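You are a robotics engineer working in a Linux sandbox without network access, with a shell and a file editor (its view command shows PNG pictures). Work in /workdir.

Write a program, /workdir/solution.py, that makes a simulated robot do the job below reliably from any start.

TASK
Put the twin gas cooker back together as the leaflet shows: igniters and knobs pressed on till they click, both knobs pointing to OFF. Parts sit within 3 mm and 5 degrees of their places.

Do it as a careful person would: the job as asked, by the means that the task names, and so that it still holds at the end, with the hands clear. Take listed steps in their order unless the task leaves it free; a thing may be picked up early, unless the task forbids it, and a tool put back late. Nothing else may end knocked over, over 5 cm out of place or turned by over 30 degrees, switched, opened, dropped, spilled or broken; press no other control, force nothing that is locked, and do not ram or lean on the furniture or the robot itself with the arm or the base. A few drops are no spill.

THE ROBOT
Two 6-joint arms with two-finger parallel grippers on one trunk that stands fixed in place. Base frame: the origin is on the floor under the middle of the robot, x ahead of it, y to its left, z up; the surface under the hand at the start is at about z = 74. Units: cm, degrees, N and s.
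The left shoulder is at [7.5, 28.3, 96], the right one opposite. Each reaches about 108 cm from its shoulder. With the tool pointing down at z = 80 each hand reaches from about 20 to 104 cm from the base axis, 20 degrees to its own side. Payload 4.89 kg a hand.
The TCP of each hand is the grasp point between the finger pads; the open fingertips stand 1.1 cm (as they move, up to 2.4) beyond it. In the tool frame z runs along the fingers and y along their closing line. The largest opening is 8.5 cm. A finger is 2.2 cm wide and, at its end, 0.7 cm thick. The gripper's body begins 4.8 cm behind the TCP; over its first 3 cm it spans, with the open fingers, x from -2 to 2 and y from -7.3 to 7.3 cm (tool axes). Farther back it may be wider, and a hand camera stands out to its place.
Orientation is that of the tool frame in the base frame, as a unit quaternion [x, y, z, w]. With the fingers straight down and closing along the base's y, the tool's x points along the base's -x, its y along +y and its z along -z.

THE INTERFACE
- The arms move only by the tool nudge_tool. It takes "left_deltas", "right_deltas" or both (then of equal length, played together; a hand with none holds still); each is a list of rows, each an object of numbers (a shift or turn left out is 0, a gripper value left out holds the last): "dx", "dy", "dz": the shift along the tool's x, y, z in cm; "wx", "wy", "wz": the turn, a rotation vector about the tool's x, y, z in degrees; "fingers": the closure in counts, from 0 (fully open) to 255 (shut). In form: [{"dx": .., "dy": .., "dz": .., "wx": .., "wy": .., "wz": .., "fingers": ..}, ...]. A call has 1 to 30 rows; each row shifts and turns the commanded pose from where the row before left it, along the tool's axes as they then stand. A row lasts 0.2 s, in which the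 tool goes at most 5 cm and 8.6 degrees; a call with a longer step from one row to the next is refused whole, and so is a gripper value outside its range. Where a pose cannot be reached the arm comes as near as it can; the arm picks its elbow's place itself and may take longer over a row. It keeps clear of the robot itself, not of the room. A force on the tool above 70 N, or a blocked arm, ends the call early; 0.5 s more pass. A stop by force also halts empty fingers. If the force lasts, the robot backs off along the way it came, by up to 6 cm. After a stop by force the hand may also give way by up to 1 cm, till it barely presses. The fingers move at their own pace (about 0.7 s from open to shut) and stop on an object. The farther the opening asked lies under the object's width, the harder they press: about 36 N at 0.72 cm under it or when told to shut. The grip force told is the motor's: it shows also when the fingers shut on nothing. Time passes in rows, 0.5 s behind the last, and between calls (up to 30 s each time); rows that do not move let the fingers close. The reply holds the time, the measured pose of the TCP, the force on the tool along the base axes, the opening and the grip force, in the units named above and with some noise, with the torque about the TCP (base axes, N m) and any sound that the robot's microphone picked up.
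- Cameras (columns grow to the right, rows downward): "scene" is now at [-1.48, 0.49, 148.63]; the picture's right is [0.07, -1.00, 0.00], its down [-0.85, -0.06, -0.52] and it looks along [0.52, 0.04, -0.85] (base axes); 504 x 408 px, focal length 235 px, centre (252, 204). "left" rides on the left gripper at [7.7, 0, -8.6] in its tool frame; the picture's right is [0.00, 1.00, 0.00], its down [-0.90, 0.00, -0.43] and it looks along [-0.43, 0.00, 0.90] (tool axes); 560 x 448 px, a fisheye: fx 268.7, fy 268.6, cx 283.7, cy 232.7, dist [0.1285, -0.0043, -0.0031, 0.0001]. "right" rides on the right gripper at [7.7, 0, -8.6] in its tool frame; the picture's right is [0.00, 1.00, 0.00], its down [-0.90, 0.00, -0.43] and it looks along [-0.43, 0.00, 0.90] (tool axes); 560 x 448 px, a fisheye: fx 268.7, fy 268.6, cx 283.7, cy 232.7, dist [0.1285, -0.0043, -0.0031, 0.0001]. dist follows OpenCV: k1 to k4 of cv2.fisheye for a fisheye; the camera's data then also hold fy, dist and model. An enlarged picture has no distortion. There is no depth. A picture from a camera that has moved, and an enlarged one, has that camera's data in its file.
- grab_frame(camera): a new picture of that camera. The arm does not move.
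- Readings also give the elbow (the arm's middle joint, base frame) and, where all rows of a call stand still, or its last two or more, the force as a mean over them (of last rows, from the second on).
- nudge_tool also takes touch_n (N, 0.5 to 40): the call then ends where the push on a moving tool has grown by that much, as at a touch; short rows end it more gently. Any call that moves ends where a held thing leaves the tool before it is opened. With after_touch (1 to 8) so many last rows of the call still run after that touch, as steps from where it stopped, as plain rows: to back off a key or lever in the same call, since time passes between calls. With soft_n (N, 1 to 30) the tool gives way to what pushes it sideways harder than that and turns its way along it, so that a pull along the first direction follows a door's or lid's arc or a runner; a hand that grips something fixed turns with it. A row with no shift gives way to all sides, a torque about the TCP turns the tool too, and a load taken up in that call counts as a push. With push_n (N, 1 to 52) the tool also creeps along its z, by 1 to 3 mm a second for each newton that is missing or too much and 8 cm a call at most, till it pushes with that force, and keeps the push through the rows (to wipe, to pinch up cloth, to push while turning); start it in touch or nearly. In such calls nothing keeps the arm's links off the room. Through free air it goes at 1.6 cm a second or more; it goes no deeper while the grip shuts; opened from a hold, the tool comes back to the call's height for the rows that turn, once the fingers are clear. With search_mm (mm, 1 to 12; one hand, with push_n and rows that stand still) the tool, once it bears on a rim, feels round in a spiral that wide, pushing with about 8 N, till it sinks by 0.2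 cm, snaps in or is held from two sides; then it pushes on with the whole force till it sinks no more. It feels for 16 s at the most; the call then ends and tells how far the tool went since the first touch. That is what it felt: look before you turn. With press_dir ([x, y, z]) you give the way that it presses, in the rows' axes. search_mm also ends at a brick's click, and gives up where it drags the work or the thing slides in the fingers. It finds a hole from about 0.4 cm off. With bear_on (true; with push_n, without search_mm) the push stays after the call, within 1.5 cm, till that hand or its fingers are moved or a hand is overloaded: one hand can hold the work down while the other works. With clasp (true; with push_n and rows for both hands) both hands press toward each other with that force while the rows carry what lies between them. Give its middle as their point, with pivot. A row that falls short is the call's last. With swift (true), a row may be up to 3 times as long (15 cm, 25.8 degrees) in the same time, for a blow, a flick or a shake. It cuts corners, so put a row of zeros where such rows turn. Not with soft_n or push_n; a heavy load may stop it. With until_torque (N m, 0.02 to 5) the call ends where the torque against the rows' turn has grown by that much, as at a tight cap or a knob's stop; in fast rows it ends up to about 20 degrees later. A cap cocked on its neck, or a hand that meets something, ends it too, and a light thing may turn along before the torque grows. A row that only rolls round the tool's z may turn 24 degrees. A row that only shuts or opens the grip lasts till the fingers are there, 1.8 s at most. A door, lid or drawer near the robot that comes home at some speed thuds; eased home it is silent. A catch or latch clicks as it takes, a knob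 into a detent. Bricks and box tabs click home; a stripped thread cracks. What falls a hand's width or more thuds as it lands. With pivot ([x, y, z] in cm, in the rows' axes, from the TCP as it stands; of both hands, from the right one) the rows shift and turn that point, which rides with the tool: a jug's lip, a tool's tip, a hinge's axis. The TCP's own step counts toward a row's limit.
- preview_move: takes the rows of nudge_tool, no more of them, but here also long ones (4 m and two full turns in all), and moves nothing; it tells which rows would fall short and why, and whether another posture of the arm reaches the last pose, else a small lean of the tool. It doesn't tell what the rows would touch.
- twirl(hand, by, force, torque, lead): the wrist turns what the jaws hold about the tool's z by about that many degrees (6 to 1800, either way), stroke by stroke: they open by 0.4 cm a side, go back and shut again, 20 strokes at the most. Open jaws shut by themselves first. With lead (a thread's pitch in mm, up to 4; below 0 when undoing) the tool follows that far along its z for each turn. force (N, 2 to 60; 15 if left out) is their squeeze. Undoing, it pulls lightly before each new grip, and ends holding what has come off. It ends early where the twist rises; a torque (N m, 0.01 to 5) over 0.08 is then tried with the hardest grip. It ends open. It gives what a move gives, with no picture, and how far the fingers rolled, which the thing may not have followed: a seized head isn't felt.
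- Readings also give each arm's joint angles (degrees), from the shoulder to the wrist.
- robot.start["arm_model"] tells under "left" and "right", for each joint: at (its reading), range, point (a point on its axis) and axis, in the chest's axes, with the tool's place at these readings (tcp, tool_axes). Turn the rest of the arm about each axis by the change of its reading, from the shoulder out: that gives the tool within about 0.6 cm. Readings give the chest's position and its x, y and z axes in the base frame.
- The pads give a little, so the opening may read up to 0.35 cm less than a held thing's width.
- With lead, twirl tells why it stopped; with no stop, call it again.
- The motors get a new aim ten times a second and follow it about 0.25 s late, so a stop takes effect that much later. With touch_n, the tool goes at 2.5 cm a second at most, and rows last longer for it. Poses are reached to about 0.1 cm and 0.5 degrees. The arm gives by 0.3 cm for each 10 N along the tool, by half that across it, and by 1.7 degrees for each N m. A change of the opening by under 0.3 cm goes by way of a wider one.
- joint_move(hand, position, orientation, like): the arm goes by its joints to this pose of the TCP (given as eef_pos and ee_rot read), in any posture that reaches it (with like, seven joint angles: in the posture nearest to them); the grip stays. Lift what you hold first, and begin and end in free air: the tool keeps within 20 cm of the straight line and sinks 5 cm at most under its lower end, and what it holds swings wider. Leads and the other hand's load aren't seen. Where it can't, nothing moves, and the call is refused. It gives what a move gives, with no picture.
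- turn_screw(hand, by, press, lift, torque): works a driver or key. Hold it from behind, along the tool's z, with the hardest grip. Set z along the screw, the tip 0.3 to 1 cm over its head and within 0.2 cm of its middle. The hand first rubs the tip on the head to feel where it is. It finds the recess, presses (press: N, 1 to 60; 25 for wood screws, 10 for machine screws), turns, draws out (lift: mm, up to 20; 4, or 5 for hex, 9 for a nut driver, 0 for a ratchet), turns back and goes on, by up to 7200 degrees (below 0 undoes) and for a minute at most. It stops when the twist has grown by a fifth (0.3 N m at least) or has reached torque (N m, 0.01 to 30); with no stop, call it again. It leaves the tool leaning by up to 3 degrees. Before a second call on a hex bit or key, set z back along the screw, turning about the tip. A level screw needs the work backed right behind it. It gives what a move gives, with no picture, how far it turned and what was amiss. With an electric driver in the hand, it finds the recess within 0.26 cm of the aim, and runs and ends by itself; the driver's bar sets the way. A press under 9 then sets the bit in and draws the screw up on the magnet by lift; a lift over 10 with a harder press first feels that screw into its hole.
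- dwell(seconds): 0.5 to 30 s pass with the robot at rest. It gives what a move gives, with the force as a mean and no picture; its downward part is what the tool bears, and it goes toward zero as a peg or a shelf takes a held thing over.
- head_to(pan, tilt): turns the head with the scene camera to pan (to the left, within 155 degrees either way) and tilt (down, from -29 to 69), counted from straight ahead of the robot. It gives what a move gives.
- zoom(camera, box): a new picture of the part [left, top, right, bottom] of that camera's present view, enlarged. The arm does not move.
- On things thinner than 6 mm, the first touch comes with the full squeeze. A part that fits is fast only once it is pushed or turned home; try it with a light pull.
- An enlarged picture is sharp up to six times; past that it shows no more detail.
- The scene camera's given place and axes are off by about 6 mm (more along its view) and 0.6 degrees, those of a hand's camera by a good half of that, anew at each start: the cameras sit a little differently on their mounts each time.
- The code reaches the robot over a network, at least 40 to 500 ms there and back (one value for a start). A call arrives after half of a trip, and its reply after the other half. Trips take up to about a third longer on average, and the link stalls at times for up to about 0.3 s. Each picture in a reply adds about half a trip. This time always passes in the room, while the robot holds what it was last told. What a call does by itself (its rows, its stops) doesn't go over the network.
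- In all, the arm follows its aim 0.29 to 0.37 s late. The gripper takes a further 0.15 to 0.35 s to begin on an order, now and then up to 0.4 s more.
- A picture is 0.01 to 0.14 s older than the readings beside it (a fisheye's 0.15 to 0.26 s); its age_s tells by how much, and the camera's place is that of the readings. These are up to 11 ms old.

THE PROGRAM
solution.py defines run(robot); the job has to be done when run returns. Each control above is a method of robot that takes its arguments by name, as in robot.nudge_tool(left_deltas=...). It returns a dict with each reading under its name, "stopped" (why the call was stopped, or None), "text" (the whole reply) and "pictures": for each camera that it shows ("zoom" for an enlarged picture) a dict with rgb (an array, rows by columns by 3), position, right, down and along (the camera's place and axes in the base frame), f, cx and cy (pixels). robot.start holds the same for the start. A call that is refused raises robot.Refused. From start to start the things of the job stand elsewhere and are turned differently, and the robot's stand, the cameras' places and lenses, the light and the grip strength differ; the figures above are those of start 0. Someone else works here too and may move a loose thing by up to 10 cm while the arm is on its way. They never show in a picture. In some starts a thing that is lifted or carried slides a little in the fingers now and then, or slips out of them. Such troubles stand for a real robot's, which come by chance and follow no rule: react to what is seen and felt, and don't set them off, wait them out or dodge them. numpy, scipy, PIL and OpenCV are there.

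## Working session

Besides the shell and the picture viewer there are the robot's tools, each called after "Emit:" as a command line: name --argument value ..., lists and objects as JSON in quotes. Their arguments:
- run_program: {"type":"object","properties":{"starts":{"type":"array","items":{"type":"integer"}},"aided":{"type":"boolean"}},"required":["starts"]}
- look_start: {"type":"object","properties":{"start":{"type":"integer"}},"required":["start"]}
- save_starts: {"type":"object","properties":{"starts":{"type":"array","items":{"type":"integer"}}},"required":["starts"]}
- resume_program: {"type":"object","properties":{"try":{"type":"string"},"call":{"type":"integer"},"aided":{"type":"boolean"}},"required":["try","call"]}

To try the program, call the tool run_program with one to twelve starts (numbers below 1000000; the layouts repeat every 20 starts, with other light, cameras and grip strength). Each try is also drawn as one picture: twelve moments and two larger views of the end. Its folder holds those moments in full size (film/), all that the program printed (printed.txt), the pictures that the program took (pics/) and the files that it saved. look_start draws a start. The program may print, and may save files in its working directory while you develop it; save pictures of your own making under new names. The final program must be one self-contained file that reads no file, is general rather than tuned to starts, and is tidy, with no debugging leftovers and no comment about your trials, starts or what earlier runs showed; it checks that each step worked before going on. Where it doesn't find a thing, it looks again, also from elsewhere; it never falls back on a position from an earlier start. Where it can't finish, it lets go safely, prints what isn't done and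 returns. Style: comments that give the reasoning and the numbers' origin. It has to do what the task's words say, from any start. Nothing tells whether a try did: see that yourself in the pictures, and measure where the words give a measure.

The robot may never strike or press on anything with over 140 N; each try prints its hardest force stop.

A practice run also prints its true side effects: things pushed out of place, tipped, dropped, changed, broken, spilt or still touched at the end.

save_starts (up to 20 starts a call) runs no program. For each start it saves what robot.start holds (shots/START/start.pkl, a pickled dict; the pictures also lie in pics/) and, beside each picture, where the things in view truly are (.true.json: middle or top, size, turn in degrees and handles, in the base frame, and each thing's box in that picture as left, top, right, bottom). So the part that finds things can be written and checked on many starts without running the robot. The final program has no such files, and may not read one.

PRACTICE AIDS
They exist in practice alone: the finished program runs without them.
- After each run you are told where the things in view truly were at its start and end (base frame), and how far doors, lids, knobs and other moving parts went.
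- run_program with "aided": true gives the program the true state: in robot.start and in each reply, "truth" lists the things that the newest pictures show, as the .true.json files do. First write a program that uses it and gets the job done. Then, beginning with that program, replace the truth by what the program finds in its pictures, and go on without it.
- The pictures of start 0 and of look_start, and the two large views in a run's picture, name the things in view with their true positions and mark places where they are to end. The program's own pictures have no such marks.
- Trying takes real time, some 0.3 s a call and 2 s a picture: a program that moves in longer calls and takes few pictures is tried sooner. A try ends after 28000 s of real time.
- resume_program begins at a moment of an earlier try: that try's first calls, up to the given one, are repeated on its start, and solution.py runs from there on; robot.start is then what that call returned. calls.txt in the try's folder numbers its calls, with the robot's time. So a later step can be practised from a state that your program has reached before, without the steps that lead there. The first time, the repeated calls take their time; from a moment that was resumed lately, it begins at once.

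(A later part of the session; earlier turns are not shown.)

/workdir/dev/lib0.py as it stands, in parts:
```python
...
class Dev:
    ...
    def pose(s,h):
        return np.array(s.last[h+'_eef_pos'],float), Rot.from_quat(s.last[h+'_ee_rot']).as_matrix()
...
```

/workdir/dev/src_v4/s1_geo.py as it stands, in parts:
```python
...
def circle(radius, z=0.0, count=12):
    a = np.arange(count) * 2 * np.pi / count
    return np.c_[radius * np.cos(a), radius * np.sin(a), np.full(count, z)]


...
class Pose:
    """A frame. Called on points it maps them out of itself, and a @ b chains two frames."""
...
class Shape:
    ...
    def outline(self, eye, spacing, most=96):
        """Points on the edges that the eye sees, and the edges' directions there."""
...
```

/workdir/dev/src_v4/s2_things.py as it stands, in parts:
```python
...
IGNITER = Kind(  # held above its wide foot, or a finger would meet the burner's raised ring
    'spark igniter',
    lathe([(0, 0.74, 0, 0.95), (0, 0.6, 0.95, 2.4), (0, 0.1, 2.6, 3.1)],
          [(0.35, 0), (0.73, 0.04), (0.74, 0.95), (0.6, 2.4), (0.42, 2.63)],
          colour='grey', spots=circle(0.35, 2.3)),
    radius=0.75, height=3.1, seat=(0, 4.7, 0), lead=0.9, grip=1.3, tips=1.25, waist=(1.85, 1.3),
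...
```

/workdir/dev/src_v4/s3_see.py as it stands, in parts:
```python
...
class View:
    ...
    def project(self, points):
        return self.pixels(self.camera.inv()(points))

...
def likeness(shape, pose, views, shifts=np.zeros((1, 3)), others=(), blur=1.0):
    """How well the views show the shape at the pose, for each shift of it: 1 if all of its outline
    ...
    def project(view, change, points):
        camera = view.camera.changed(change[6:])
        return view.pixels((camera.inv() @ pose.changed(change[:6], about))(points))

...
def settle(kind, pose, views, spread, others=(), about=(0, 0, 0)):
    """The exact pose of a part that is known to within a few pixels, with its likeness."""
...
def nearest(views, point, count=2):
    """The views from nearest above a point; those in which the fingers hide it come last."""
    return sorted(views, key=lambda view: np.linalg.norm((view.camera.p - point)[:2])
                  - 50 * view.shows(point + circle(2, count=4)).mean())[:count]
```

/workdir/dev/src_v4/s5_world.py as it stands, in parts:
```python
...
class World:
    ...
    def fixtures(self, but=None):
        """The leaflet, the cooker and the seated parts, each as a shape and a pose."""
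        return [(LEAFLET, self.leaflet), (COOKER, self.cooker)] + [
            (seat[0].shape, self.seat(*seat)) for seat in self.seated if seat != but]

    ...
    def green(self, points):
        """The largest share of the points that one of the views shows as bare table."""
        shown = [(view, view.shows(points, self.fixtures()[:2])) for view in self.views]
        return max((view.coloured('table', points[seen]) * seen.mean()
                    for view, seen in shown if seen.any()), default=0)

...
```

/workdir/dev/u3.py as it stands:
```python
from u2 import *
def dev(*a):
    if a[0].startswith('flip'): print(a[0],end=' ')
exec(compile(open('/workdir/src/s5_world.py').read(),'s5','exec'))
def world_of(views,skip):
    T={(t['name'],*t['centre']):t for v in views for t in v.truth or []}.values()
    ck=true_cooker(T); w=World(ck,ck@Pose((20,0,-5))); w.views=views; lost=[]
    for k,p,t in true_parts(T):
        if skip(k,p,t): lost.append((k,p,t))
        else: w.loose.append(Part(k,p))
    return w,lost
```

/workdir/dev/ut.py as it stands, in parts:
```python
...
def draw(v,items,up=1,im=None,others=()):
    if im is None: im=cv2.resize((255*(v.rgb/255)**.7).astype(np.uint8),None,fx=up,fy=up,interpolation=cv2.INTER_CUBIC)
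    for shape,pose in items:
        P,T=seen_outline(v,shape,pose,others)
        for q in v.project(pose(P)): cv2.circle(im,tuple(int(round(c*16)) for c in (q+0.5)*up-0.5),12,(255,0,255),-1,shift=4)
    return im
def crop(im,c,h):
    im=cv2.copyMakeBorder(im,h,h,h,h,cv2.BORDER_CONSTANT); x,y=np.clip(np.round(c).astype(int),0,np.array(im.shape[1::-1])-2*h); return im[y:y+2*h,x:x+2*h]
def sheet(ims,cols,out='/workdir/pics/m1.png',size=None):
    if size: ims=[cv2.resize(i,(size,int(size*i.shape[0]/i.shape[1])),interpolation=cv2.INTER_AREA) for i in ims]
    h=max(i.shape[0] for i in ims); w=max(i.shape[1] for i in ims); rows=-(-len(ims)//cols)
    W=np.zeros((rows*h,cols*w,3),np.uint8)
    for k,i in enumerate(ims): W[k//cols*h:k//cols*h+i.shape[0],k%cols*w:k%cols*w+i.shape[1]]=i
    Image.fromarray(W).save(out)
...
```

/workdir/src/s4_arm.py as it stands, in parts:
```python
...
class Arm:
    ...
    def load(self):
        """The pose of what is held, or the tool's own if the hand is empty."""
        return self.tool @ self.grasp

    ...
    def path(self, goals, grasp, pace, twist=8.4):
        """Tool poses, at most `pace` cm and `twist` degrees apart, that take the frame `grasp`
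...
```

Emit:
run_program --starts '[804,805,806,809,810,811,815,818]' --aided true

```text
start 804: the program ran to its end; ended at 1110 s after 489 calls; force stops 0; side effects: none; picture: runs/031_start804/film.png
truly, at the start (base frame, cm): cooker body middle [62.5, 15.0, 77.2], turned -90.0 degrees; burner base middle [66.3, 41.8, 75.2], turned -56.0 degrees; flame ring middle [76.0, 41.4, 74.8], turned -176.0 degrees; burner cap middle [43.6, 27.4, 74.6], turned 49.0 degrees; wind guard middle [45.2, 57.5, 76.6], turned -97.0 degrees; crepe pan middle [68.6, 60.3, 75.2], turned 152.0 degrees; burner base middle [59.8, -7.8, 75.2], turned -93.0 degrees; flame ring middle [52.3, -11.6, 74.8], turned 24.0 degrees; burner cap middle [43.2, 2.2, 74.6], turned 154.0 degrees; wind guard middle [74.8, -20.7, 76.6], turned -121.0 degrees; crepe pan middle [51.2, -32.8, 75.2], turned -72.0 degrees; spark igniter middle [51.2, -19.6, 75.5], turned 144.0 degrees; gas knob middle [39.9, 19.7, 75.3], turned 168.0 degrees; spark igniter middle [43.5, 39.5, 75.5], turned -131.0 degrees; gas knob middle [45.4, -6.8, 75.3], turned -2.0 degrees; leaflet middle [87.9, 15.0, 87.3], turned -90.0 degrees
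truly, at the end (base frame, cm): cooker body middle [62.5, 15.0, 77.2], turned -90.0 degrees; wind guard middle [64.4, 24.0, 81.6], turned -147.0 degrees; crepe pan middle [64.4, 23.9, 84.7], turned 123.0 degrees; burner base middle [64.5, 6.0, 80.2], turned -137.0 degrees; wind guard middle [64.6, 6.1, 81.6], turned -109.0 degrees; crepe pan middle [64.7, 6.1, 84.7], turned -54.0 degrees; gas knob middle [53.2, 24.0, 80.5], turned -89.0 degrees; gas knob middle [53.2, 6.0, 80.5], turned -90.0 degrees; bottle plate middle [52.5, -79.0, 75.7], turned -94.0 degrees
grip [19.5, 19.2]
DROP spark igniter row 5
Looking again: the spark igniter slipped out of the fingers.
sighted spark igniter 0.43 [ 56.7 -11.3  74.9] err [-0.28 -0.38  0.16] tilt 85.0/96 z [73.6, 75.7]
inspected spark igniter 0.71 n=3 [ 57.  -10.9  74.7] err [ 0.02  0.03 -0.03] tilt 96.5/96 z [73.6, 75.7]
RESTAND spark igniter left tilt 97->90 tool 8->0 to [ 57. -17.  75.]
Looking again: the spark igniter has been moved but is not upright yet.
sighted spark igniter 0.36 [ 57.8 -16.2  74.8] err [0.04 0.07 0.14] tilt 103.2/96 z [73.6, 75.7]
inspected spark igniter 0.73 n=3 [ 57.8 -16.3  74.7] err [-0.02 -0.02  0.01] tilt 96.4/96 z [73.6, 75.7]
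RESTAND spark igniter right tilt 96->22 tool 28->48 to [ 61. -17.  74.]
Looking again: the spark igniter has been moved but is not upright yet.
sighted spark igniter 0.67 [ 60.8 -17.4  75.5] err [-0.04  0.06  0.03] tilt 0.0/0 z [74.0, 77.1]
inspected spark igniter 0.81 n=3 [ 60.8 -17.5  75.5] err [0.02 0.02 0.03] tilt 0.0/0 z [74.0, 77.1]
DROP wind guard row 6
Looking again: the wind guard slipped out of the fingers.
sighted wind guard 0.40 [ 65.9 -27.5  76.6] err [ 0.17  0.21 -0.02] tilt 0.0/0 z [74.0, 79.2]
inspected wind guard 0.86 n=3 [ 65.7 -27.8  76.6] err [-0.04 -0.06 -0.02] tilt 0.0/0 z [74.0, 79.2]
The cooker is together.

start 805: the program ran to its end; ended at 921 s after 418 calls; force stops 0; side effects: none; picture: runs/031_start805/film.png
truly, at the start (base frame, cm): cooker body middle [62.5, -5.0, 77.2], turned -90.0 degrees; burner base middle [43.4, -4.9, 75.2], turned 128.0 degrees; flame ring middle [61.2, 18.2, 74.8], turned -108.0 degrees; burner cap middle [72.3, 22.7, 74.6], turned 91.0 degrees; wind guard middle [48.6, 34.6, 76.6], turned -95.0 degrees; crepe pan middle [76.5, 35.3, 75.2], turned 178.0 degrees; burner base middle [42.5, -30.2, 75.2], turned -45.0 degrees; flame ring middle [70.1, -31.8, 74.8], turned -167.0 degrees; burner cap middle [50.9, -28.7, 74.6], turned -95.0 degrees; wind guard middle [83.1, -48.0, 76.6], turned -78.0 degrees; crepe pan middle [49.6, -46.0, 75.2], turned -18.0 degrees; spark igniter middle [53.9, 23.1, 75.5], turned 92.0 degrees; gas knob middle [42.8, 6.6, 75.3], turned 11.0 degrees; spark igniter middle [44.1, 11.4, 75.5], turned 128.0 degrees; gas knob middle [62.9, -31.7, 75.3], turned -168.0 degrees; leaflet middle [87.9, -5.0, 87.3], turned -90.0 degrees
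truly, at the end (base frame, cm): cooker body middle [62.5, -5.0, 77.2], turned -90.0 degrees; burner base middle [64.5, 4.0, 80.2], turned 152.0 degrees; wind guard middle [64.5, 4.1, 81.6], turned -124.0 degrees; crepe pan middle [64.5, 4.0, 84.7], turned 127.0 degrees; wind guard middle [64.6, -14.0, 81.6], turned -63.0 degrees; crepe pan middle [64.6, -14.0, 84.7], turned 26.0 degrees; gas knob middle [53.2, 4.0, 80.5], turned -90.0 degrees; gas knob middle [53.2, -14.0, 80.5], turned -90.0 degrees
grip [26.5, 29.1]
stop ['move', 'travel'] stopped in row 15 (right hand): the held thing left the tool; the commanded pose is now th
Looking again: the burner base slipped out of the fingers.
sighted burner base 0.76 [ 54.2 -21.4  80.1] err [ 0.04 -0.05 -0.07] tilt 1.1/0 z [79.0, 81.4]
inspected burner base 0.93 n=3 [ 54.2 -21.3  80.2] err [ 0.01 -0.01 -0.  ] tilt 0.1/0 z [79.0, 81.4]
DROP crepe pan row 7
Looking again: the crepe pan slipped out of the fingers.
sighted crepe pan 0.94 [74.3 54.1 75.3] err [ 0.02 -0.03  0.05] tilt 0.0/0 z [74.0, 76.5]
inspected crepe pan 0.96 n=3 [74.3 54.1 75.3] err [0.03 0.   0.05] tilt 0.0/0 z [74.0, 76.5]
The cooker is together.

start 806: the program ran to its end; ended at 1425 s after 569 calls; force stops 0; side effects: none; picture: runs/031_start806/film.png
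truly, at the start (base frame, cm): cooker body middle [57.5, 0.8, 77.2], turned -92.0 degrees; burner base middle [49.1, 28.9, 75.2], turned 158.0 degrees; flame ring middle [57.9, 26.6, 74.8], turned -36.0 degrees; burner cap middle [38.1, 31.8, 74.6], turned 136.0 degrees; wind guard middle [44.2, 45.5, 76.6], turned -5.0 degrees; crepe pan middle [62.3, 42.7, 75.2], turned -85.0 degrees; burner base middle [37.7, -25.1, 75.2], turned -47.0 degrees; flame ring middle [66.6, -26.6, 74.8], turned 119.0 degrees; burner cap middle [48.7, -24.3, 74.6], turned 88.0 degrees; wind guard middle [70.4, -43.9, 76.6], turned -89.0 degrees; crepe pan middle [44.9, -45.1, 75.2], turned -164.0 degrees; spark igniter middle [40.5, 4.0, 75.5], turned -5.0 degrees; gas knob middle [36.6, -1.8, 75.3], turned -15.0 degrees; spark igniter middle [41.1, -15.7, 75.5], turned -23.0 degrees; gas knob middle [35.1, -17.1, 75.3], turned -164.0 degrees; leaflet middle [82.9, 0.0, 87.3], turned -90.0 degrees
truly, at the end (base frame, cm): cooker body middle [57.5, 0.8, 77.2], turned -92.0 degrees; wind guard middle [59.8, 9.7, 81.6], turned -51.0 degrees; crepe pan middle [59.8, 9.7, 84.7], turned -133.0 degrees; wind guard middle [59.3, -8.3, 81.6], turned -62.0 degrees; crepe pan middle [59.3, -8.3, 84.7], turned -105.0 degrees; gas knob middle [48.5, 10.1, 80.5], turned -92.0 degrees; gas knob middle [48.0, -7.9, 80.5], turned -92.0 degrees
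74.0, 77.1]
inspected spark igniter 0.19 n=3 [ 43.7 -53.3  76.8] err [  2.56 -37.64   1.31] tilt 84.6/0 z [74.0, 77.1]
sighted spark igniter 0.53 [ 46.6 -37.3  76.6] err [  5.51 -21.58   1.1 ] tilt 94.8/0 z [74.0, 77.1]
inspected spark igniter 0.20 n=3 [ 45.6 -37.4  76.6] err [  4.53 -21.68   1.12] tilt 98.4/0 z [74.0, 77.1]
sighted spark igniter 0.51 [ 43.8 -37.2  76.6] err [  2.69 -21.49   1.14] tilt 94.8/0 z [74.0, 77.1]
inspected spark igniter 0.17 n=3 [ 42.2 -37.6  77.2] err [  1.05 -21.88   1.69] tilt 76.0/0 z [74.0, 77.1]
sighted spark igniter 0.51 [ 37.3 -42.8  76.6] err [ -3.78 -27.08   1.12] tilt 83.3/0 z [74.0, 77.1]
inspected spark igniter 0.19 n=3 [ 36.4 -44.8  77. ] err [ -4.72 -29.1    1.5 ] tilt 68.5/0 z [74.0, 77.1]
sighted spark igniter 0.40 [64.3 -6.2 80.1] err [23.19  9.52  4.62] tilt 131.0/0 z [74.0, 77.1]
inspected spark igniter 0.14 n=3 [64.5 -5.1 79.7] err [23.99 -9.09  4.19] tilt 103.0/0 z [74.0, 77.1]
sighted spark igniter 0.45 [58.4 -4.1 80.7] err [17.93 -8.11  5.16] tilt 35.6/0 z [74.0, 77.1]
inspected spark igniter 0.21 n=3 [59.3 -4.5 80.7] err [18.79 -8.49  5.21] tilt 153.5/0 z [74.0, 77.1]
sighted spark igniter 0.45 [64.6  6.6 79.8] err [24.09  2.59  4.27] tilt 131.9/0 z [74.0, 77.1]
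inspected spark igniter 0.22 n=3 [66.9  8.  79.8] err [26.37  4.02  4.29] tilt 109.2/0 z [74.0, 77.1]
sighted spark igniter 0.46 [64.8  7.1 79.8] err [24.34  3.09  4.28] tilt 130.1/0 z [74.0, 77.1]
inspected spark igniter 0.22 n=3 [63.5  7.  79.6] err [22.98  3.03  4.07] tilt 115.1/0 z [74.0, 77.1]
sighted spark igniter 0.40 [58.4  5.9 81.1] err [17.86  1.88  5.6 ] tilt 36.9/0 z [74.0, 77.1]
inspected spark igniter 0.24 n=3 [59.2  6.5 80. ] err [18.67  2.48  4.51] tilt 130.8/0 z [74.0, 77.1]
sighted spark igniter 0.72 [40.5  4.  75.5] err [0.03 0.03 0.01] tilt 0.0/0 z [74.0, 77.1]
inspected spark igniter 0.80 n=3 [40.6  4.  75.5] err [0.05 0.03 0.01] tilt 0.0/0 z [74.0, 77.1]
DROP burner cap row 6
Looking again: the burner cap slipped out of the fingers.
sighted burner cap 0.75 [ 56.  -13.1  80.1] err [ 0.09  0.02 -0.14] tilt 13.8/13 z [78.9, 81.5]
inspected burner cap 0.88 n=3 [ 55.9 -13.1  80.2] err [0.03 0.04 0.02] tilt 12.7/13 z [78.9, 81.5]
DROP gas knob row 9
Looking again: the gas knob slipped out of the fingers.
sighted gas knob 0.52 [ 45.2 -10.2  80.1] err [ 0.47  0.05 -0.15] tilt 135.6/0 yaw -68 z [79.0, 81.6]
inspected gas knob 0.88 n=3 [ 44.7 -10.2  80.3] err [ 0.01 -0.01  0.01] tilt 0.8/0 yaw 1 z [79.0, 81.6]
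The cooker is together.

start 809: the program ran to its end; ended at 902 s after 439 calls; force stops 0; side effects: none; picture: runs/031_start809/film.png
truly, at the start (base frame, cm): cooker body middle [51.7, 0.5, 77.2], turned -90.0 degrees; burner base middle [39.4, 26.2, 75.2], turned -115.0 degrees; flame ring middle [53.5, 22.7, 74.8], turned 96.0 degrees; burner cap middle [54.5, 31.4, 74.6], turned -154.0 degrees; wind guard middle [42.2, 47.6, 76.6], turned -118.0 degrees; crepe pan middle [64.4, 47.1, 75.2], turned 109.0 degrees; burner base middle [33.8, -7.4, 75.2], turned -70.0 degrees; flame ring middle [51.0, -23.0, 74.8], turned 127.0 degrees; burner cap middle [37.2, -28.8, 74.6], turned 100.0 degrees; wind guard middle [73.7, -37.1, 76.6], turned -30.0 degrees; crepe pan middle [37.7, -45.3, 75.2], turned 42.0 degrees; spark igniter middle [34.8, 4.4, 75.5], turned 70.0 degrees; gas knob middle [31.9, 15.9, 75.3], turned -46.0 degrees; spark igniter middle [33.1, -20.6, 75.5], turned 177.0 degrees; gas knob middle [30.1, -28.8, 75.3], turned 41.0 degrees; leaflet middle [78.0, 0.2, 87.3], turned -89.0 degrees
truly, at the end (base frame, cm): cooker body middle [51.7, 0.5, 77.2], turned -90.0 degrees; wind guard middle [53.8, 9.5, 81.6], turned -167.0 degrees; crepe pan middle [53.9, 9.6, 84.7], turned 65.0 degrees; wind guard middle [53.7, -8.6, 81.6], turned 4.0 degrees; crepe pan middle [53.8, -8.6, 84.7], turned 117.0 degrees; gas knob middle [42.5, 9.5, 80.5], turned -90.0 degrees; gas knob middle [42.4, -8.5, 80.5], turned -91.0 degrees
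grip [31.4, 34.0]
Looking again: the burner base is not where it was seen.
sighted burner base 0.81 [34.3  0.8 75.2] err [ 0.02 -0.03 -0.02] tilt 0.0/0 z [74.0, 76.4]
inspected burner base 0.96 n=3 [34.3  0.8 75.2] err [-0.01 -0.02 -0.02] tilt 0.0/0 z [74.0, 76.4]
DROP wind guard row 9
Looking again: the wind guard slipped out of the fingers.
sighted wind guard 0.84 [ 58.7 -39.   76.6] err [-0.02  0.23  0.02] tilt 0.9/0 z [74.0, 79.2]
inspected wind guard 0.90 n=3 [ 58.7 -39.2  76.6] err [-0.03  0.01 -0.02] tilt 0.0/0 z [74.0, 79.2]
DROP wind guard row 5
Looking again: the wind guard slipped out of the fingers.
sighted wind guard 0.78 [44.1 43.2 76.6] err [ 0.03 -0.29 -0.02] tilt 0.0/0 z [74.0, 79.2]
inspected wind guard 0.90 n=3 [44.  43.5 76.6] err [-0.07 -0.02 -0.02] tilt 0.0/0 z [74.0, 79.2]
The cooker is together.

start 810: the program ran to its end; ended at 1694 s after 623 calls; force stops 0; side effects: none; picture: runs/031_start810/film.png
truly, at the start (base frame, cm): cooker body middle [63.4, -0.5, 77.2], turned -89.0 degrees; burner base middle [51.1, 23.6, 75.2], turned -100.0 degrees; flame ring middle [67.5, 24.8, 74.8], turned 107.0 degrees; burner cap middle [75.5, 28.6, 74.6], turned -102.0 degrees; wind guard middle [42.7, 45.5, 76.6], turned 140.0 degrees; crepe pan middle [65.0, 43.7, 75.2], turned 171.0 degrees; burner base middle [53.6, -27.8, 75.2], turned 9.0 degrees; flame ring middle [71.8, -26.0, 74.8], turned -18.0 degrees; burner cap middle [43.7, -14.0, 74.6], turned 45.0 degrees; wind guard middle [73.6, -42.0, 76.6], turned 64.0 degrees; crepe pan middle [44.0, -44.6, 75.2], turned -62.0 degrees; spark igniter middle [59.5, -24.6, 75.5], turned 88.0 degrees; gas knob middle [40.3, 10.9, 75.3], turned 39.0 degrees; spark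 igniter middle [45.8, 29.3, 75.5], turned 158.0 degrees; gas knob middle [43.4, 2.2, 75.3], turned 83.0 degrees
truly, at the end (base frame, cm): cooker body middle [63.4, -0.5, 77.2], turned -89.0 degrees; burner base middle [65.3, 8.5, 80.2], turned -99.0 degrees; flame ring middle [65.4, 8.5, 81.6], turned 137.0 degrees; burner cap middle [75.5, 28.6, 74.6], turned -102.0 degrees; wind guard middle [42.7, 45.5, 76.6], turned 140.0 degrees; crepe pan middle [65.0, 43.7, 75.2], turned 171.0 degrees; burner base middle [65.5, -9.5, 80.2], turned 54.0 degrees; flame ring middle [65.4, -9.5, 81.6], turned 16.0 degrees; burner cap middle [42.7, -12.8, 74.6], turned 133.0 degrees; wind guard middle [73.6, -42.0, 76.6], turned 64.0 degrees; crepe pan middle [44.0, -44.6, 75.2], turned -62.0 degrees; spark igniter middle [65.5, -5.1, 80.6], turned 103.0 degrees; gas knob middle [40.3, 10.9, 75.3], turned 39.0 degrees; spark igniter middle [65.4, 4.3, 80.6], turned 146.0 degrees; gas knob middle [43.4, 2.2, 75.3], turned 83.0 degrees
23.31  3.68  7.86] tilt 0.0/180 z [74.0, 75.2]
inspected burner cap 0.51 n=3 [66.1 -9.7 82.5] err [23.43  3.14  7.86] tilt 0.0/180 z [74.0, 75.2]
Looking again: the fingers missed the burner cap.
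sighted burner cap 0.35 [66.  -9.1 82.5] err [23.33  3.74  7.86] tilt 0.0/180 z [74.0, 75.2]
inspected burner cap 0.53 n=3 [66.1 -9.4 82.5] err [23.44  3.35  7.86] tilt 0.0/180 z [74.0, 75.2]
Looking again: the fingers missed the burner cap.
sighted burner cap 0.35 [66.1 -8.9 82.5] err [23.42  3.87  7.86] tilt 0.0/180 z [74.0, 75.2]
inspected burner cap 0.51 n=3 [66.  -9.9 82.5] err [23.33  2.86  7.86] tilt 0.0/180 z [74.0, 75.2]
Looking again: the fingers missed the burner cap.
sighted burner cap 0.37 [66.1 -9.7 82.5] err [23.39  3.14  7.86] tilt 0.0/180 z [74.0, 75.2]
inspected burner cap 0.51 n=3 [66.1 -9.7 82.5] err [23.4   3.06  7.86] tilt 0.0/180 z [74.0, 75.2]
Looking again: the fingers missed the burner cap.
sighted burner cap 0.36 [66.1 -9.6 82.5] err [23.44  3.24  7.86] tilt 0.0/180 z [74.0, 75.2]
inspected burner cap 0.54 n=3 [66.1 -9.6 82.5] err [23.43  3.19  7.86] tilt 0.0/180 z [74.0, 75.2]
Looking again: the fingers missed the burner cap.
sighted burner cap 0.37 [66.1 -8.9 82.5] err [23.36  3.85  7.86] tilt 0.0/180 z [74.0, 75.2]
inspected burner cap 0.55 n=3 [66.2 -9.6 82.5] err [23.46  3.24  7.86] tilt 0.0/180 z [74.0, 75.2]
Looking again: the fingers missed the burner cap.
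sighted burner cap 0.34 [66.  -9.2 82.5] err [23.35  3.63  7.86] tilt 0.0/180 z [74.0, 75.2]
inspected burner cap 0.53 n=3 [66.1 -9.8 82.5] err [23.39  2.97  7.86] tilt 0.0/180 z [74.0, 75.2]
Looking again: the fingers missed the burner cap.
sighted burner cap 0.37 [66.1 -9.5 82.5] err [23.42  3.28  7.86] tilt 0.0/180 z [74.0, 75.2]
inspected burner cap 0.51 n=3 [66.1 -9.5 82.5] err [23.44  3.27  7.86] tilt 0.0/180 z [74.0, 75.2]
Looking again: the fingers missed the burner cap.
sighted burner cap 0.37 [66.  -9.1 82.5] err [23.34  3.72  7.86] tilt 0.0/180 z [74.0, 75.2]
inspected burner cap 0.53 n=3 [66.1 -9.7 82.5] err [23.44  3.13  7.86] tilt 0.0/180 z [74.0, 75.2]
Looking again: the fingers missed the burner cap.
sighted burner cap 0.35 [66.  -9.1 82.5] err [23.35  3.69  7.86] tilt 0.0/180 z [74.0, 75.2]
inspected burner cap 0.53 n=3 [66.1 -9.4 82.5] err [23.44  3.36  7.86] tilt 0.0/180 z [74.0, 75.2]
Not done: the right burner cap, the left burner cap, the right wind guard, the left wind guard, the right crepe pan, the left crepe pan, the right gas knob, the left gas knob.

start 811: the program ran to its end; ended at 878 s after 421 calls; force stops 0; side effects: none; picture: runs/031_start811/film.png
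truly, at the start (base frame, cm): cooker body middle [62.8, 7.1, 77.2], turned -89.0 degrees; burner base middle [42.4, 9.9, 75.2], turned -6.0 degrees; flame ring middle [41.6, 17.3, 74.8], turned -92.0 degrees; burner cap middle [51.1, 30.7, 74.6], turned -158.0 degrees; wind guard middle [50.3, 45.5, 76.6], turned -143.0 degrees; crepe pan middle [75.4, 49.3, 75.2], turned -82.0 degrees; burner base middle [65.8, -23.9, 75.2], turned 172.0 degrees; flame ring middle [59.4, -16.0, 74.8], turned -85.0 degrees; burner cap middle [45.3, -20.7, 74.6], turned 144.0 degrees; wind guard middle [81.6, -27.8, 76.6], turned 101.0 degrees; crepe pan middle [47.8, -39.7, 75.2], turned -115.0 degrees; spark igniter middle [45.5, -6.5, 75.5], turned 97.0 degrees; gas knob middle [40.9, 29.8, 75.3], turned -143.0 degrees; spark igniter middle [74.9, 30.8, 75.5], turned 12.0 degrees; gas knob middle [40.8, -7.3, 75.3], turned 151.0 degrees; leaflet middle [87.9, 5.0, 87.3], turned -90.0 degrees
truly, at the end (base frame, cm): cooker body middle [62.8, 7.1, 77.2], turned -89.0 degrees; wind guard middle [64.7, 16.2, 81.6], turned -171.0 degrees; crepe pan middle [64.8, 16.2, 84.7], turned -116.0 degrees; wind guard middle [64.9, -1.9, 81.6], turned 117.0 degrees; crepe pan middle [64.9, -1.9, 84.7], turned -71.0 degrees; gas knob middle [53.4, 16.0, 80.5], turned -89.0 degrees; gas knob middle [53.6, -2.0, 80.5], turned -89.0 degrees
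grip [33.4, 34.3]
DROP spark igniter row 8
Looking again: the spark igniter slipped out of the fingers.
sighted spark igniter 0.44 [64.8 28.8 74.9] err [ 0.2  -0.67  0.15] tilt 104.7/96 z [73.6, 75.7]
inspected spark igniter 0.74 n=3 [64.6 29.5 74.6] err [ 0.02 -0.04 -0.1 ] tilt 96.0/96 z [73.6, 75.7]
RESTAND spark igniter left tilt 96->0 tool 51->45 to [73. 36. 74.]
DROP burner cap row 4
Looking again: the burner cap slipped out of the fingers.
sighted burner cap 0.92 [ 52.  -14.6  74.6] err [-0.03 -0.06 -0.05] tilt 0.0/0 z [74.0, 75.1]
inspected burner cap 0.95 n=3 [ 52.  -14.5  74.6] err [ 0.02 -0.04 -0.05] tilt 0.0/0 z [74.0, 75.1]
The cooker is together.

start 815: the program ran to its end; ended at 972 s after 444 calls; force stops 0; side effects: none; picture: runs/031_start815/film.png
truly, at the start (base frame, cm): cooker body middle [51.1, 4.7, 77.2], turned -90.0 degrees; burner base middle [49.4, 29.2, 75.2], turned 81.0 degrees; flame ring middle [31.3, 13.2, 74.8], turned 14.0 degrees; burner cap middle [59.2, 29.7, 74.6], turned 3.0 degrees; wind guard middle [37.1, 48.5, 76.6], turned 139.0 degrees; crepe pan middle [68.7, 47.4, 75.2], turned -35.0 degrees; burner base middle [50.3, -20.9, 75.2], turned -22.0 degrees; flame ring middle [60.4, -21.6, 74.8], turned 166.0 degrees; burner cap middle [37.4, -21.7, 74.6], turned 53.0 degrees; wind guard middle [68.2, -40.3, 76.6], turned -152.0 degrees; crepe pan middle [40.9, -36.8, 75.2], turned -99.0 degrees; spark igniter middle [29.6, -13.2, 75.5], turned -140.0 degrees; gas knob middle [35.7, 30.7, 75.3], turned -34.0 degrees; spark igniter middle [29.4, -20.6, 75.5], turned 153.0 degrees; gas knob middle [31.4, -1.1, 75.3], turned -155.0 degrees; leaflet middle [77.9, 5.0, 87.3], turned -90.0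 degrees
truly, at the end (base frame, cm): cooker body middle [51.1, 4.7, 77.2], turned -90.0 degrees; wind guard middle [53.2, 13.7, 81.6], turned 69.0 degrees; crepe pan middle [53.3, 13.6, 84.7], turned -68.0 degrees; wind guard middle [53.1, -4.3, 81.6], turned -124.0 degrees; crepe pan middle [53.1, -4.3, 84.7], turned -67.0 degrees; gas knob middle [41.9, 13.7, 80.5], turned -90.0 degrees; gas knob middle [41.8, -4.3, 80.5], turned -90.0 degrees
grip [34.3, 26.2]
DROP flame ring row 10
Looking again: the flame ring slipped out of the fingers.
sighted flame ring 0.59 [ 54.3 -10.9  80.3] err [-0.04 -0.05  0.01] tilt 169.1/164 z [78.7, 81.9]
inspected flame ring 0.87 n=3 [ 54.3 -10.8  80.4] err [-0.05 -0.03  0.1 ] tilt 164.6/164 z [78.7, 81.9]
RESTAND flame ring right tilt 165->72 tool 45->48 to [ 66. -23.  76.]
Looking again: the flame ring has been moved but is not upright yet.
sighted flame ring 0.84 [ 64.5 -22.5  74.7] err [-0.13 -0.01 -0.08] tilt 177.0/0 z [74.0, 75.7]
inspected flame ring 0.98 n=3 [ 64.7 -22.5  74.8] err [0.05 0.05 0.04] tilt 0.0/0 z [74.0, 75.7]
DROP wind guard row 13
Looking again: the wind guard slipped out of the fingers.
sighted wind guard 0.80 [44.4 30.3 76.7] err [-0.04 -0.18  0.07] tilt 1.2/0 z [74.0, 79.2]
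inspected wind guard 0.89 n=3 [44.4 30.5 76.6] err [-0.04 -0.05  0.03] tilt 0.3/0 z [74.0, 79.2]
harder gas knob 20 gap -0.01 clicked True
MISS [-0.   -0.11  0.9 ] [0.1 0.5 0. ] F [0.4, 0.4, -0.3]
The cooker is together.

start 818: the program ran to its end; ended at 923 s after 432 calls; force stops 0; side effects: none; picture: runs/031_start818/film.png
truly, at the start (base frame, cm): cooker body middle [67.4, -0.6, 77.2], turned -87.0 degrees; burner base middle [57.3, 23.6, 75.2], turned -116.0 degrees; flame ring middle [78.3, 25.5, 74.8], turned 16.0 degrees; burner cap middle [69.1, 23.3, 74.6], turned 63.0 degrees; wind guard middle [55.8, 47.3, 76.6], turned 68.0 degrees; crepe pan middle [81.4, 41.9, 75.2], turned 85.0 degrees; burner base middle [47.3, -9.2, 75.2], turned -143.0 degrees; flame ring middle [73.3, -26.9, 74.8], turned 136.0 degrees; burner cap middle [47.1, -22.4, 74.6], turned -60.0 degrees; wind guard middle [73.2, -43.9, 76.6], turned -101.0 degrees; crepe pan middle [50.7, -40.4, 75.2], turned -86.0 degrees; spark igniter middle [50.8, 10.4, 75.5], turned 30.0 degrees; gas knob middle [53.1, 34.6, 75.3], turned 91.0 degrees; spark igniter middle [49.0, -1.6, 75.5], turned -51.0 degrees; gas knob middle [49.6, 26.1, 75.3], turned -82.0 degrees; leaflet middle [92.9, -2.3, 87.3], turned -90.0 degrees
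truly, at the end (base frame, cm): cooker body middle [67.4, -0.6, 77.2], turned -87.0 degrees; burner base middle [69.0, 8.4, 80.2], turned -98.0 degrees; wind guard middle [69.0, 8.4, 81.6], turned 23.0 degrees; crepe pan middle [68.9, 8.4, 84.7], turned 44.0 degrees; wind guard middle [69.8, -9.5, 81.6], turned -81.0 degrees; crepe pan middle [69.8, -9.5, 84.7], turned -39.0 degrees; gas knob middle [57.7, 7.9, 80.5], turned -87.0 degrees; gas knob middle [58.6, -10.1, 80.5], turned -87.0 degrees
grip [25.0, 26.8]
DROP spark igniter row 8
Looking again: the spark igniter slipped out of the fingers.
sighted spark igniter 0.42 [64.9 -3.1 79.4] err [ 0.43 -0.34 -0.3 ] tilt 93.4/96 z [78.6, 80.7]
inspected spark igniter 0.65 n=3 [64.5 -2.8 79.6] err [-0.03 -0.01 -0.08] tilt 96.7/96 z [78.6, 80.7]
RESTAND spark igniter left tilt 97->0 tool 52->45 to [ 53. -28.  74.]
DROP gas knob row 13
Looking again: the gas knob slipped out of the fingers.
sighted gas knob 0.89 [57.2 -1.2 80.2] err [ 0.08 -0.05 -0.06] tilt 0.6/0 yaw 1 z [79.0, 81.6]
inspected gas knob 0.92 n=3 [57.1 -1.1 80.3] err [ 0.02 -0.04 -0.05] tilt 0.7/0 yaw 0 z [79.0, 81.6]
The cooker is together.
```

```bash
cd /workdir; grep -v '^    ' runs/031_start810/log.txt | grep -n -A32 '^DROP' | cut -c1-170 | head -60; echo; echo ---- 806; grep -v '^    ' runs/031_start806/log.txt | sed -n 1,70p | cut -c1-150 | grep -v 'found \(gas\|flame\|crepe\|burner\|wind\)\|^check'
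```

```text
74:DROP burner cap row 5
75-SETBACK the burner cap slipped out of the fingers
76-MISS [ 0.3  -0.23 -0.34] [-0.  -0.   0.1] F [0.3, 0.7, -0.4]
77-MISS [-0.12  0.38 -0.02] [-0.1  0.1 -0.1] F [0.3, -1.1, 0.1]
78-cooker 0.89 -> 0.89 shift 0.01
79-check gas knob 0.86 [-0.01 -0.    0.  ] 0.0
80-check gas knob 0.85 [-0.01 -0.01  0.  ] 0.0
81-check crepe pan 0.96 [0.01 0.03 0.  ] 0.0
82-check crepe pan 0.94 [-0.01  0.05  0.  ] 0.0
83-check burner cap 0.95 [ 0.03 -0.    0.  ] 0.0
84-check wind guard 0.91 [ 0.03 -0.01  0.  ] 0.0
85-check wind guard 0.87 [0.02 0.05 0.  ] 0.0
86-sighted burner cap 0.39 [66.1 -9.  82.5] err [23.35  3.77  7.86] tilt 0.0/180 z [74.0, 75.2]
87-flip [(0.58, 4, 61), (0.23, 171, -160)]
88-inspected burner cap 0.58 n=3 [66.2 -9.5 82.6] err [23.51  3.28  8.01] tilt 3.6/180 z [74.0, 75.2]
89-check spark igniter 0.57 [-0.03  0.05  0.  ] 0.0
90-check spark igniter 0.62 [-0.01 -0.03  0.  ] 0.0
91-check flame ring 0.83 [ 0.05 -0.09  0.  ] 0.0
92-check spark igniter 0.57 [-0.03  0.05  0.  ] 0.0
93-check spark igniter 0.62 [-0.01 -0.03  0.  ] 0.0
94-check flame ring 0.83 [ 0.05 -0.09  0.  ] 0.0
95-review took 49 s
96-== burner cap -1 right yaws -29 31 lean 0
97-close burner cap 0.63 moved 0.42 err [23.09  3.24  8.01] tilt 3.6/180 z [74.0, 75.2]
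98-SETBACK the fingers missed the burner cap
99-cooker 0.89 -> 0.88 shift 0.04
100-check gas knob 0.85 [0.02 0.04 0.  ] 0.0
101-check gas knob 0.83 [-0.02  0.06  0.  ] 0.0
102-check crepe pan 0.96 [ 0.   -0.03  0.  ] 0.0
103-check crepe pan 0.94 [ 0.03 -0.04  0.  ] 0.0
104-check burner cap 0.95 [ 0.03 -0.03  0.  ] 0.0
105-check wind guard 0.90 [ 0.03 -0.06  0.  ] 0.0
106-check wind guard 0.87 [-0.14  0.21  0.  ] 0.0

---- 806
grip [29.7, 31.5]
cal left n=7 0.92 mount [-0.11 -0.13  0.52 -0.03 -0.29 -0.55] err [ 0.02  0.03 -0.03] 0.4
cal right n=7 0.92 mount [-0.22  0.16 -0.02 -0.23  0.04  0.15] err [ 0.02  0.02 -0.04] 0.4
table [ 30. -62.] [95. 62.] leaflet [73.9  0.9 74. ]
found spark igniter 0.68 [ 41.1 -15.7  74. ]
found spark igniter 0.65 [ 88.5 -58.6  74. ]
FALSE spark igniter [ 88.5 -58.6  74. ] 63.9
RESTAND spark igniter right tilt 0->0 tool 25->25 to [ 72. -31.  74.]
close spark igniter 0.02 moved 1.57 err [ 46.38 -44.06   0.01] tilt 0.0/0 z [74.0, 77.1]
SETBACK the spark igniter is not where it was seen
cooker 0.92 -> 0.92 shift 0.03
sighted spark igniter 0.42 [ 84.2 -21.8  75.7] err [43.12 -6.11  0.17] tilt 45.1/0 z [74.0, 77.1]
inspected spark igniter 0.12 n=2 [ 85.5 -20.9  75.2] err [44.45 -5.19 -0.29] tilt 85.2/0 z [74.0, 77.1]
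sighted spark igniter 0.32 [ 87.8 -21.5  75.4] err [46.67 -5.84 -0.11] tilt 53.9/0 z [74.0, 77.1]
inspected spark igniter 0.00 n=1 [ 87.8 -21.5  75.4] err [46.67 -5.84 -0.11] tilt 53.9/0 z [74.0, 77.1]
sighted spark igniter 0.56 [ 48.1 -38.   76.6] err [  7.02 -22.29   1.14] tilt 90.0/0 z [74.0, 77.1]
inspected spark igniter 0.19 n=3 [ 47.3 -37.2  76.5] err [  6.17 -21.53   1.03] tilt 88.3/0 z [74.0, 77.1]
sighted spark igniter 0.56 [ 44.7 -53.1  76.6] err [  3.61 -37.37   1.14] tilt 99.7/0 z [74.0, 77.1]
inspected spark igniter 0.19 n=3 [ 43.7 -53.3  76.8] err [  2.56 -37.64   1.31] tilt 84.6/0 z [74.0, 77.1]
sighted spark igniter 0.53 [ 46.6 -37.3  76.6] err [  5.51 -21.58   1.1 ] tilt 94.8/0 z [74.0, 77.1]
inspected spark igniter 0.20 n=3 [ 45.6 -37.4  76.6] err [  4.53 -21.68   1.12] tilt 98.4/0 z [74.0, 77.1]
sighted spark igniter 0.51 [ 43.8 -37.2  76.6] err [  2.69 -21.49   1.14] tilt 94.8/0 z [74.0, 77.1]
inspected spark igniter 0.17 n=3 [ 42.2 -37.6  77.2] err [  1.05 -21.88   1.69] tilt 76.0/0 z [74.0, 77.1]
sighted spark igniter 0.51 [ 37.3 -42.8  76.6] err [ -3.78 -27.08   1.12] tilt 83.3/0 z [74.0, 77.1]
inspected spark igniter 0.19 n=3 [ 36.4 -44.8  77. ] err [ -4.72 -29.1    1.5 ] tilt 68.5/0 z [74.0, 77.1]
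sighted spark igniter 0.40 [64.3 -6.2 80.1] err [23.19  9.52  4.62] tilt 131.0/0 z [74.0, 77.1]
inspected spark igniter 0.14 n=3 [64.5 -5.1 79.7] err [23.99 -9.09  4.19] tilt 103.0/0 z [74.0, 77.1]
sighted spark igniter 0.45 [58.4 -4.1 80.7] err [17.93 -8.11  5.16] tilt 35.6/0 z [74.0, 77.1]
inspected spark igniter 0.21 n=3 [59.3 -4.5 80.7] err [18.79 -8.49  5.21] tilt 153.5/0 z [74.0, 77.1]
sighted spark igniter 0.45 [64.6  6.6 79.8] err [24.09  2.59  4.27] tilt 131.9/0 z [74.0, 77.1]
inspected spark igniter 0.22 n=3 [66.9  8.  79.8] err [26.37  4.02  4.29] tilt 109.2/0 z [74.0, 77.1]
sighted spark igniter 0.46 [64.8  7.1 79.8] err [24.34  3.09  4.28] tilt 130.1/0 z [74.0, 77.1]
inspected spark igniter 0.22 n=3 [63.5  7.  79.6] err [22.98  3.03  4.07] tilt 115.1/0 z [74.0, 77.1]
sighted spark igniter 0.40 [58.4  5.9 81.1] err [17.86  1.88  5.6 ] tilt 36.9/0 z [74.0, 77.1]
inspected spark igniter 0.24 n=3 [59.2  6.5 80. ] err [18.67  2.48  4.51] tilt 130.8/0 z [74.0, 77.1]
sighted spark igniter 0.72 [40.5  4.  75.5] err [0.03 0.03 0.01] tilt 0.0/0 z [74.0, 77.1]
flip [(0.8, 0, 206), (0.5, 170, 28)]
inspected spark igniter 0.80 n=3 [40.6  4.  75.5] err [0.05 0.03 0.01] tilt 0.0/0 z [74.0, 77.1]
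review took 266 s
== spark igniter -1 right yaws -0 28 lean 0
close spark igniter 0.85 moved 0.03 err [-0.02  0.01  0.01] tilt 0.0/0 z [74.0, 77.1]
grasp spark igniter 0.63 change [0.   0.05 0.03] [0.  0.1 0. ] err [-0.08 -0.05 -0.01] tilt 0.1/1 z [82.8, 86.0]
cooker 0.93 -> 0.92 shift 0.04
touch gap 0.04
pressed gap 0.04 clicked True
```

```bash
cd /workdir/dev; grep -l FALSE ../runs/0[2-3]*/log.txt; grep -h 'MISSING' ../runs/0[2-3]*/log.txt | sort | uniq -c; cat > t48.py <<'EOF'
from u3 import *
V=[load(f) for f in sorted(glob.glob('/workdir/runs/031_start806/*look_round*.png'))[:4]]
w,_=world_of(V,lambda *a:False); w.loose=[]
ims=[]
for p in ((88.5,-58.6,74),(40.5,4.0,74),(41.1,-15.7,74)):
    vs=nearest(V,np.array(p,float)); s,pose=settle(IGNITER,Pose(p),vs,(.5,.5,0,0,0),w.fixtures())
    print(p,round(s,2),[(os.path.basename(v.name),round(float(likeness(IGNITER.shape,pose,[v],others=w.fixtures())[0]),2),len(v.outline(IGNITER.shape,pose,w.fixtures())[0]),round(np.linalg.norm(v.camera.p-p))) for v in V], 'green',w.green(pose(circle(1.95))))
    for v in vs: ims.append(crop(draw(v,[(IGNITER.shape,pose)],4),4*v.project(pose(IGNITER.middle)),120))
sheet(ims,6)
EOF
python3 t48.py; grep -h 'found spark' ../runs/0[2-3]*/log.txt | awk '{print $4}' | sort -n | awk '{a[NR]=$1} END {print NR, a[1],a[2],a[3],a[int(NR*.05)],a[int(NR*.25)],a[int(NR*.5)]}'
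```

```text
../runs/031_start806/log.txt
(88.5, -58.6, 74) 0.65 [('015_look_round_', 0.0, 0, 111), ('016_look_round_', 0.65, 15, 88), ('017_look_round_', 0.0, 0, 63), ('018_look_round_', 0.0, 0, 75)] green 0.75
(40.5, 4.0, 74) 0.65 [('015_look_round_', 0.54, 54, 57), ('016_look_round_', 0.61, 54, 29), ('017_look_round_', 0.65, 56, 61), ('018_look_round_', 0.69, 58, 32)] green 1.0
(41.1, -15.7, 74) 0.69 [('015_look_round_', 0.44, 56, 70), ('016_look_round_', 0.56, 57, 39), ('017_look_round_', 0.57, 56, 51), ('018_look_round_', 0.73, 56, 31)] green 1.0
142 0.50 0.56 0.57 0.59 0.64 0.70
```

View /workdir/pics/m1.png

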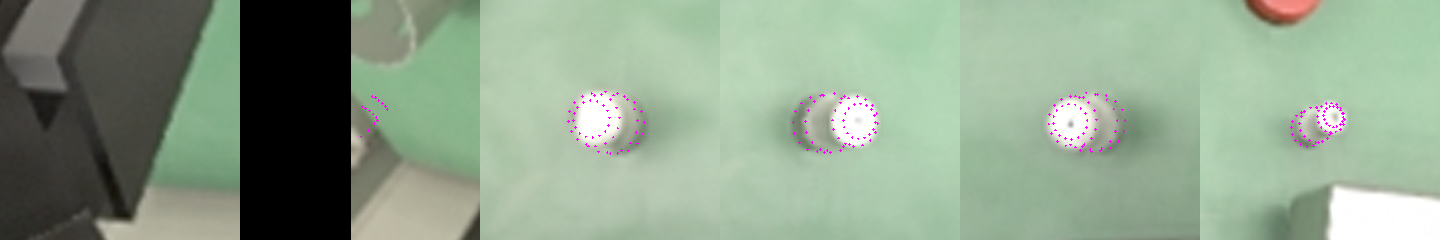

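```bash
cd /workdir; cat runs/01[3-9]_*/log.txt runs/0[2-3]*/log.txt 2>/dev/null | grep '^inspected' | python3 -c "
import sys,re,collections,numpy as np
D=collections.defaultdict(lambda:([],[]))
for l in sys.stdin:
    m=re.match(r'inspected (\w+ \w+) (\S+) n=(\d).*err \[(.*?)\]',l)
    if m: D[m[1]][int(np.linalg.norm(np.array(m[4].split(),float))>.6)].append(float(m[2]))
for k,(t,f) in D.items(): print(k,'true',len(t),sorted(t)[:9],'false',len(f),sorted(f)[-6:])
"
```

```text
spark igniter true 30 [0.43, 0.51, 0.57, 0.58, 0.59, 0.6, 0.6, 0.6, 0.62] false 40 [0.26, 0.27, 0.28, 0.3, 0.31, 0.59]
flame ring true 12 [0.7, 0.87, 0.87, 0.91, 0.97, 0.98, 0.98, 0.99, 0.99] false 0 []
burner cap true 12 [0.59, 0.83, 0.87, 0.88, 0.95, 0.97, 0.98, 0.98, 0.98] false 20 [0.55, 0.58, 0.59, 0.65, 0.71, 0.71]
burner base true 12 [0.72, 0.76, 0.84, 0.93, 0.96, 0.96, 0.98, 0.99, 0.99] false 0 []
wind guard true 12 [0.86, 0.89, 0.89, 0.9, 0.9, 0.91, 0.91, 0.91, 0.91] false 0 []
crepe pan true 8 [0.96, 0.97, 0.97, 0.99, 1.0, 1.01, 1.01, 1.01] false 3 [0.3, 0.51, 0.56]
gas knob true 9 [0.74, 0.88, 0.9, 0.92, 0.93, 0.93, 0.93, 0.94, 0.94] false 1 [0.38]
```

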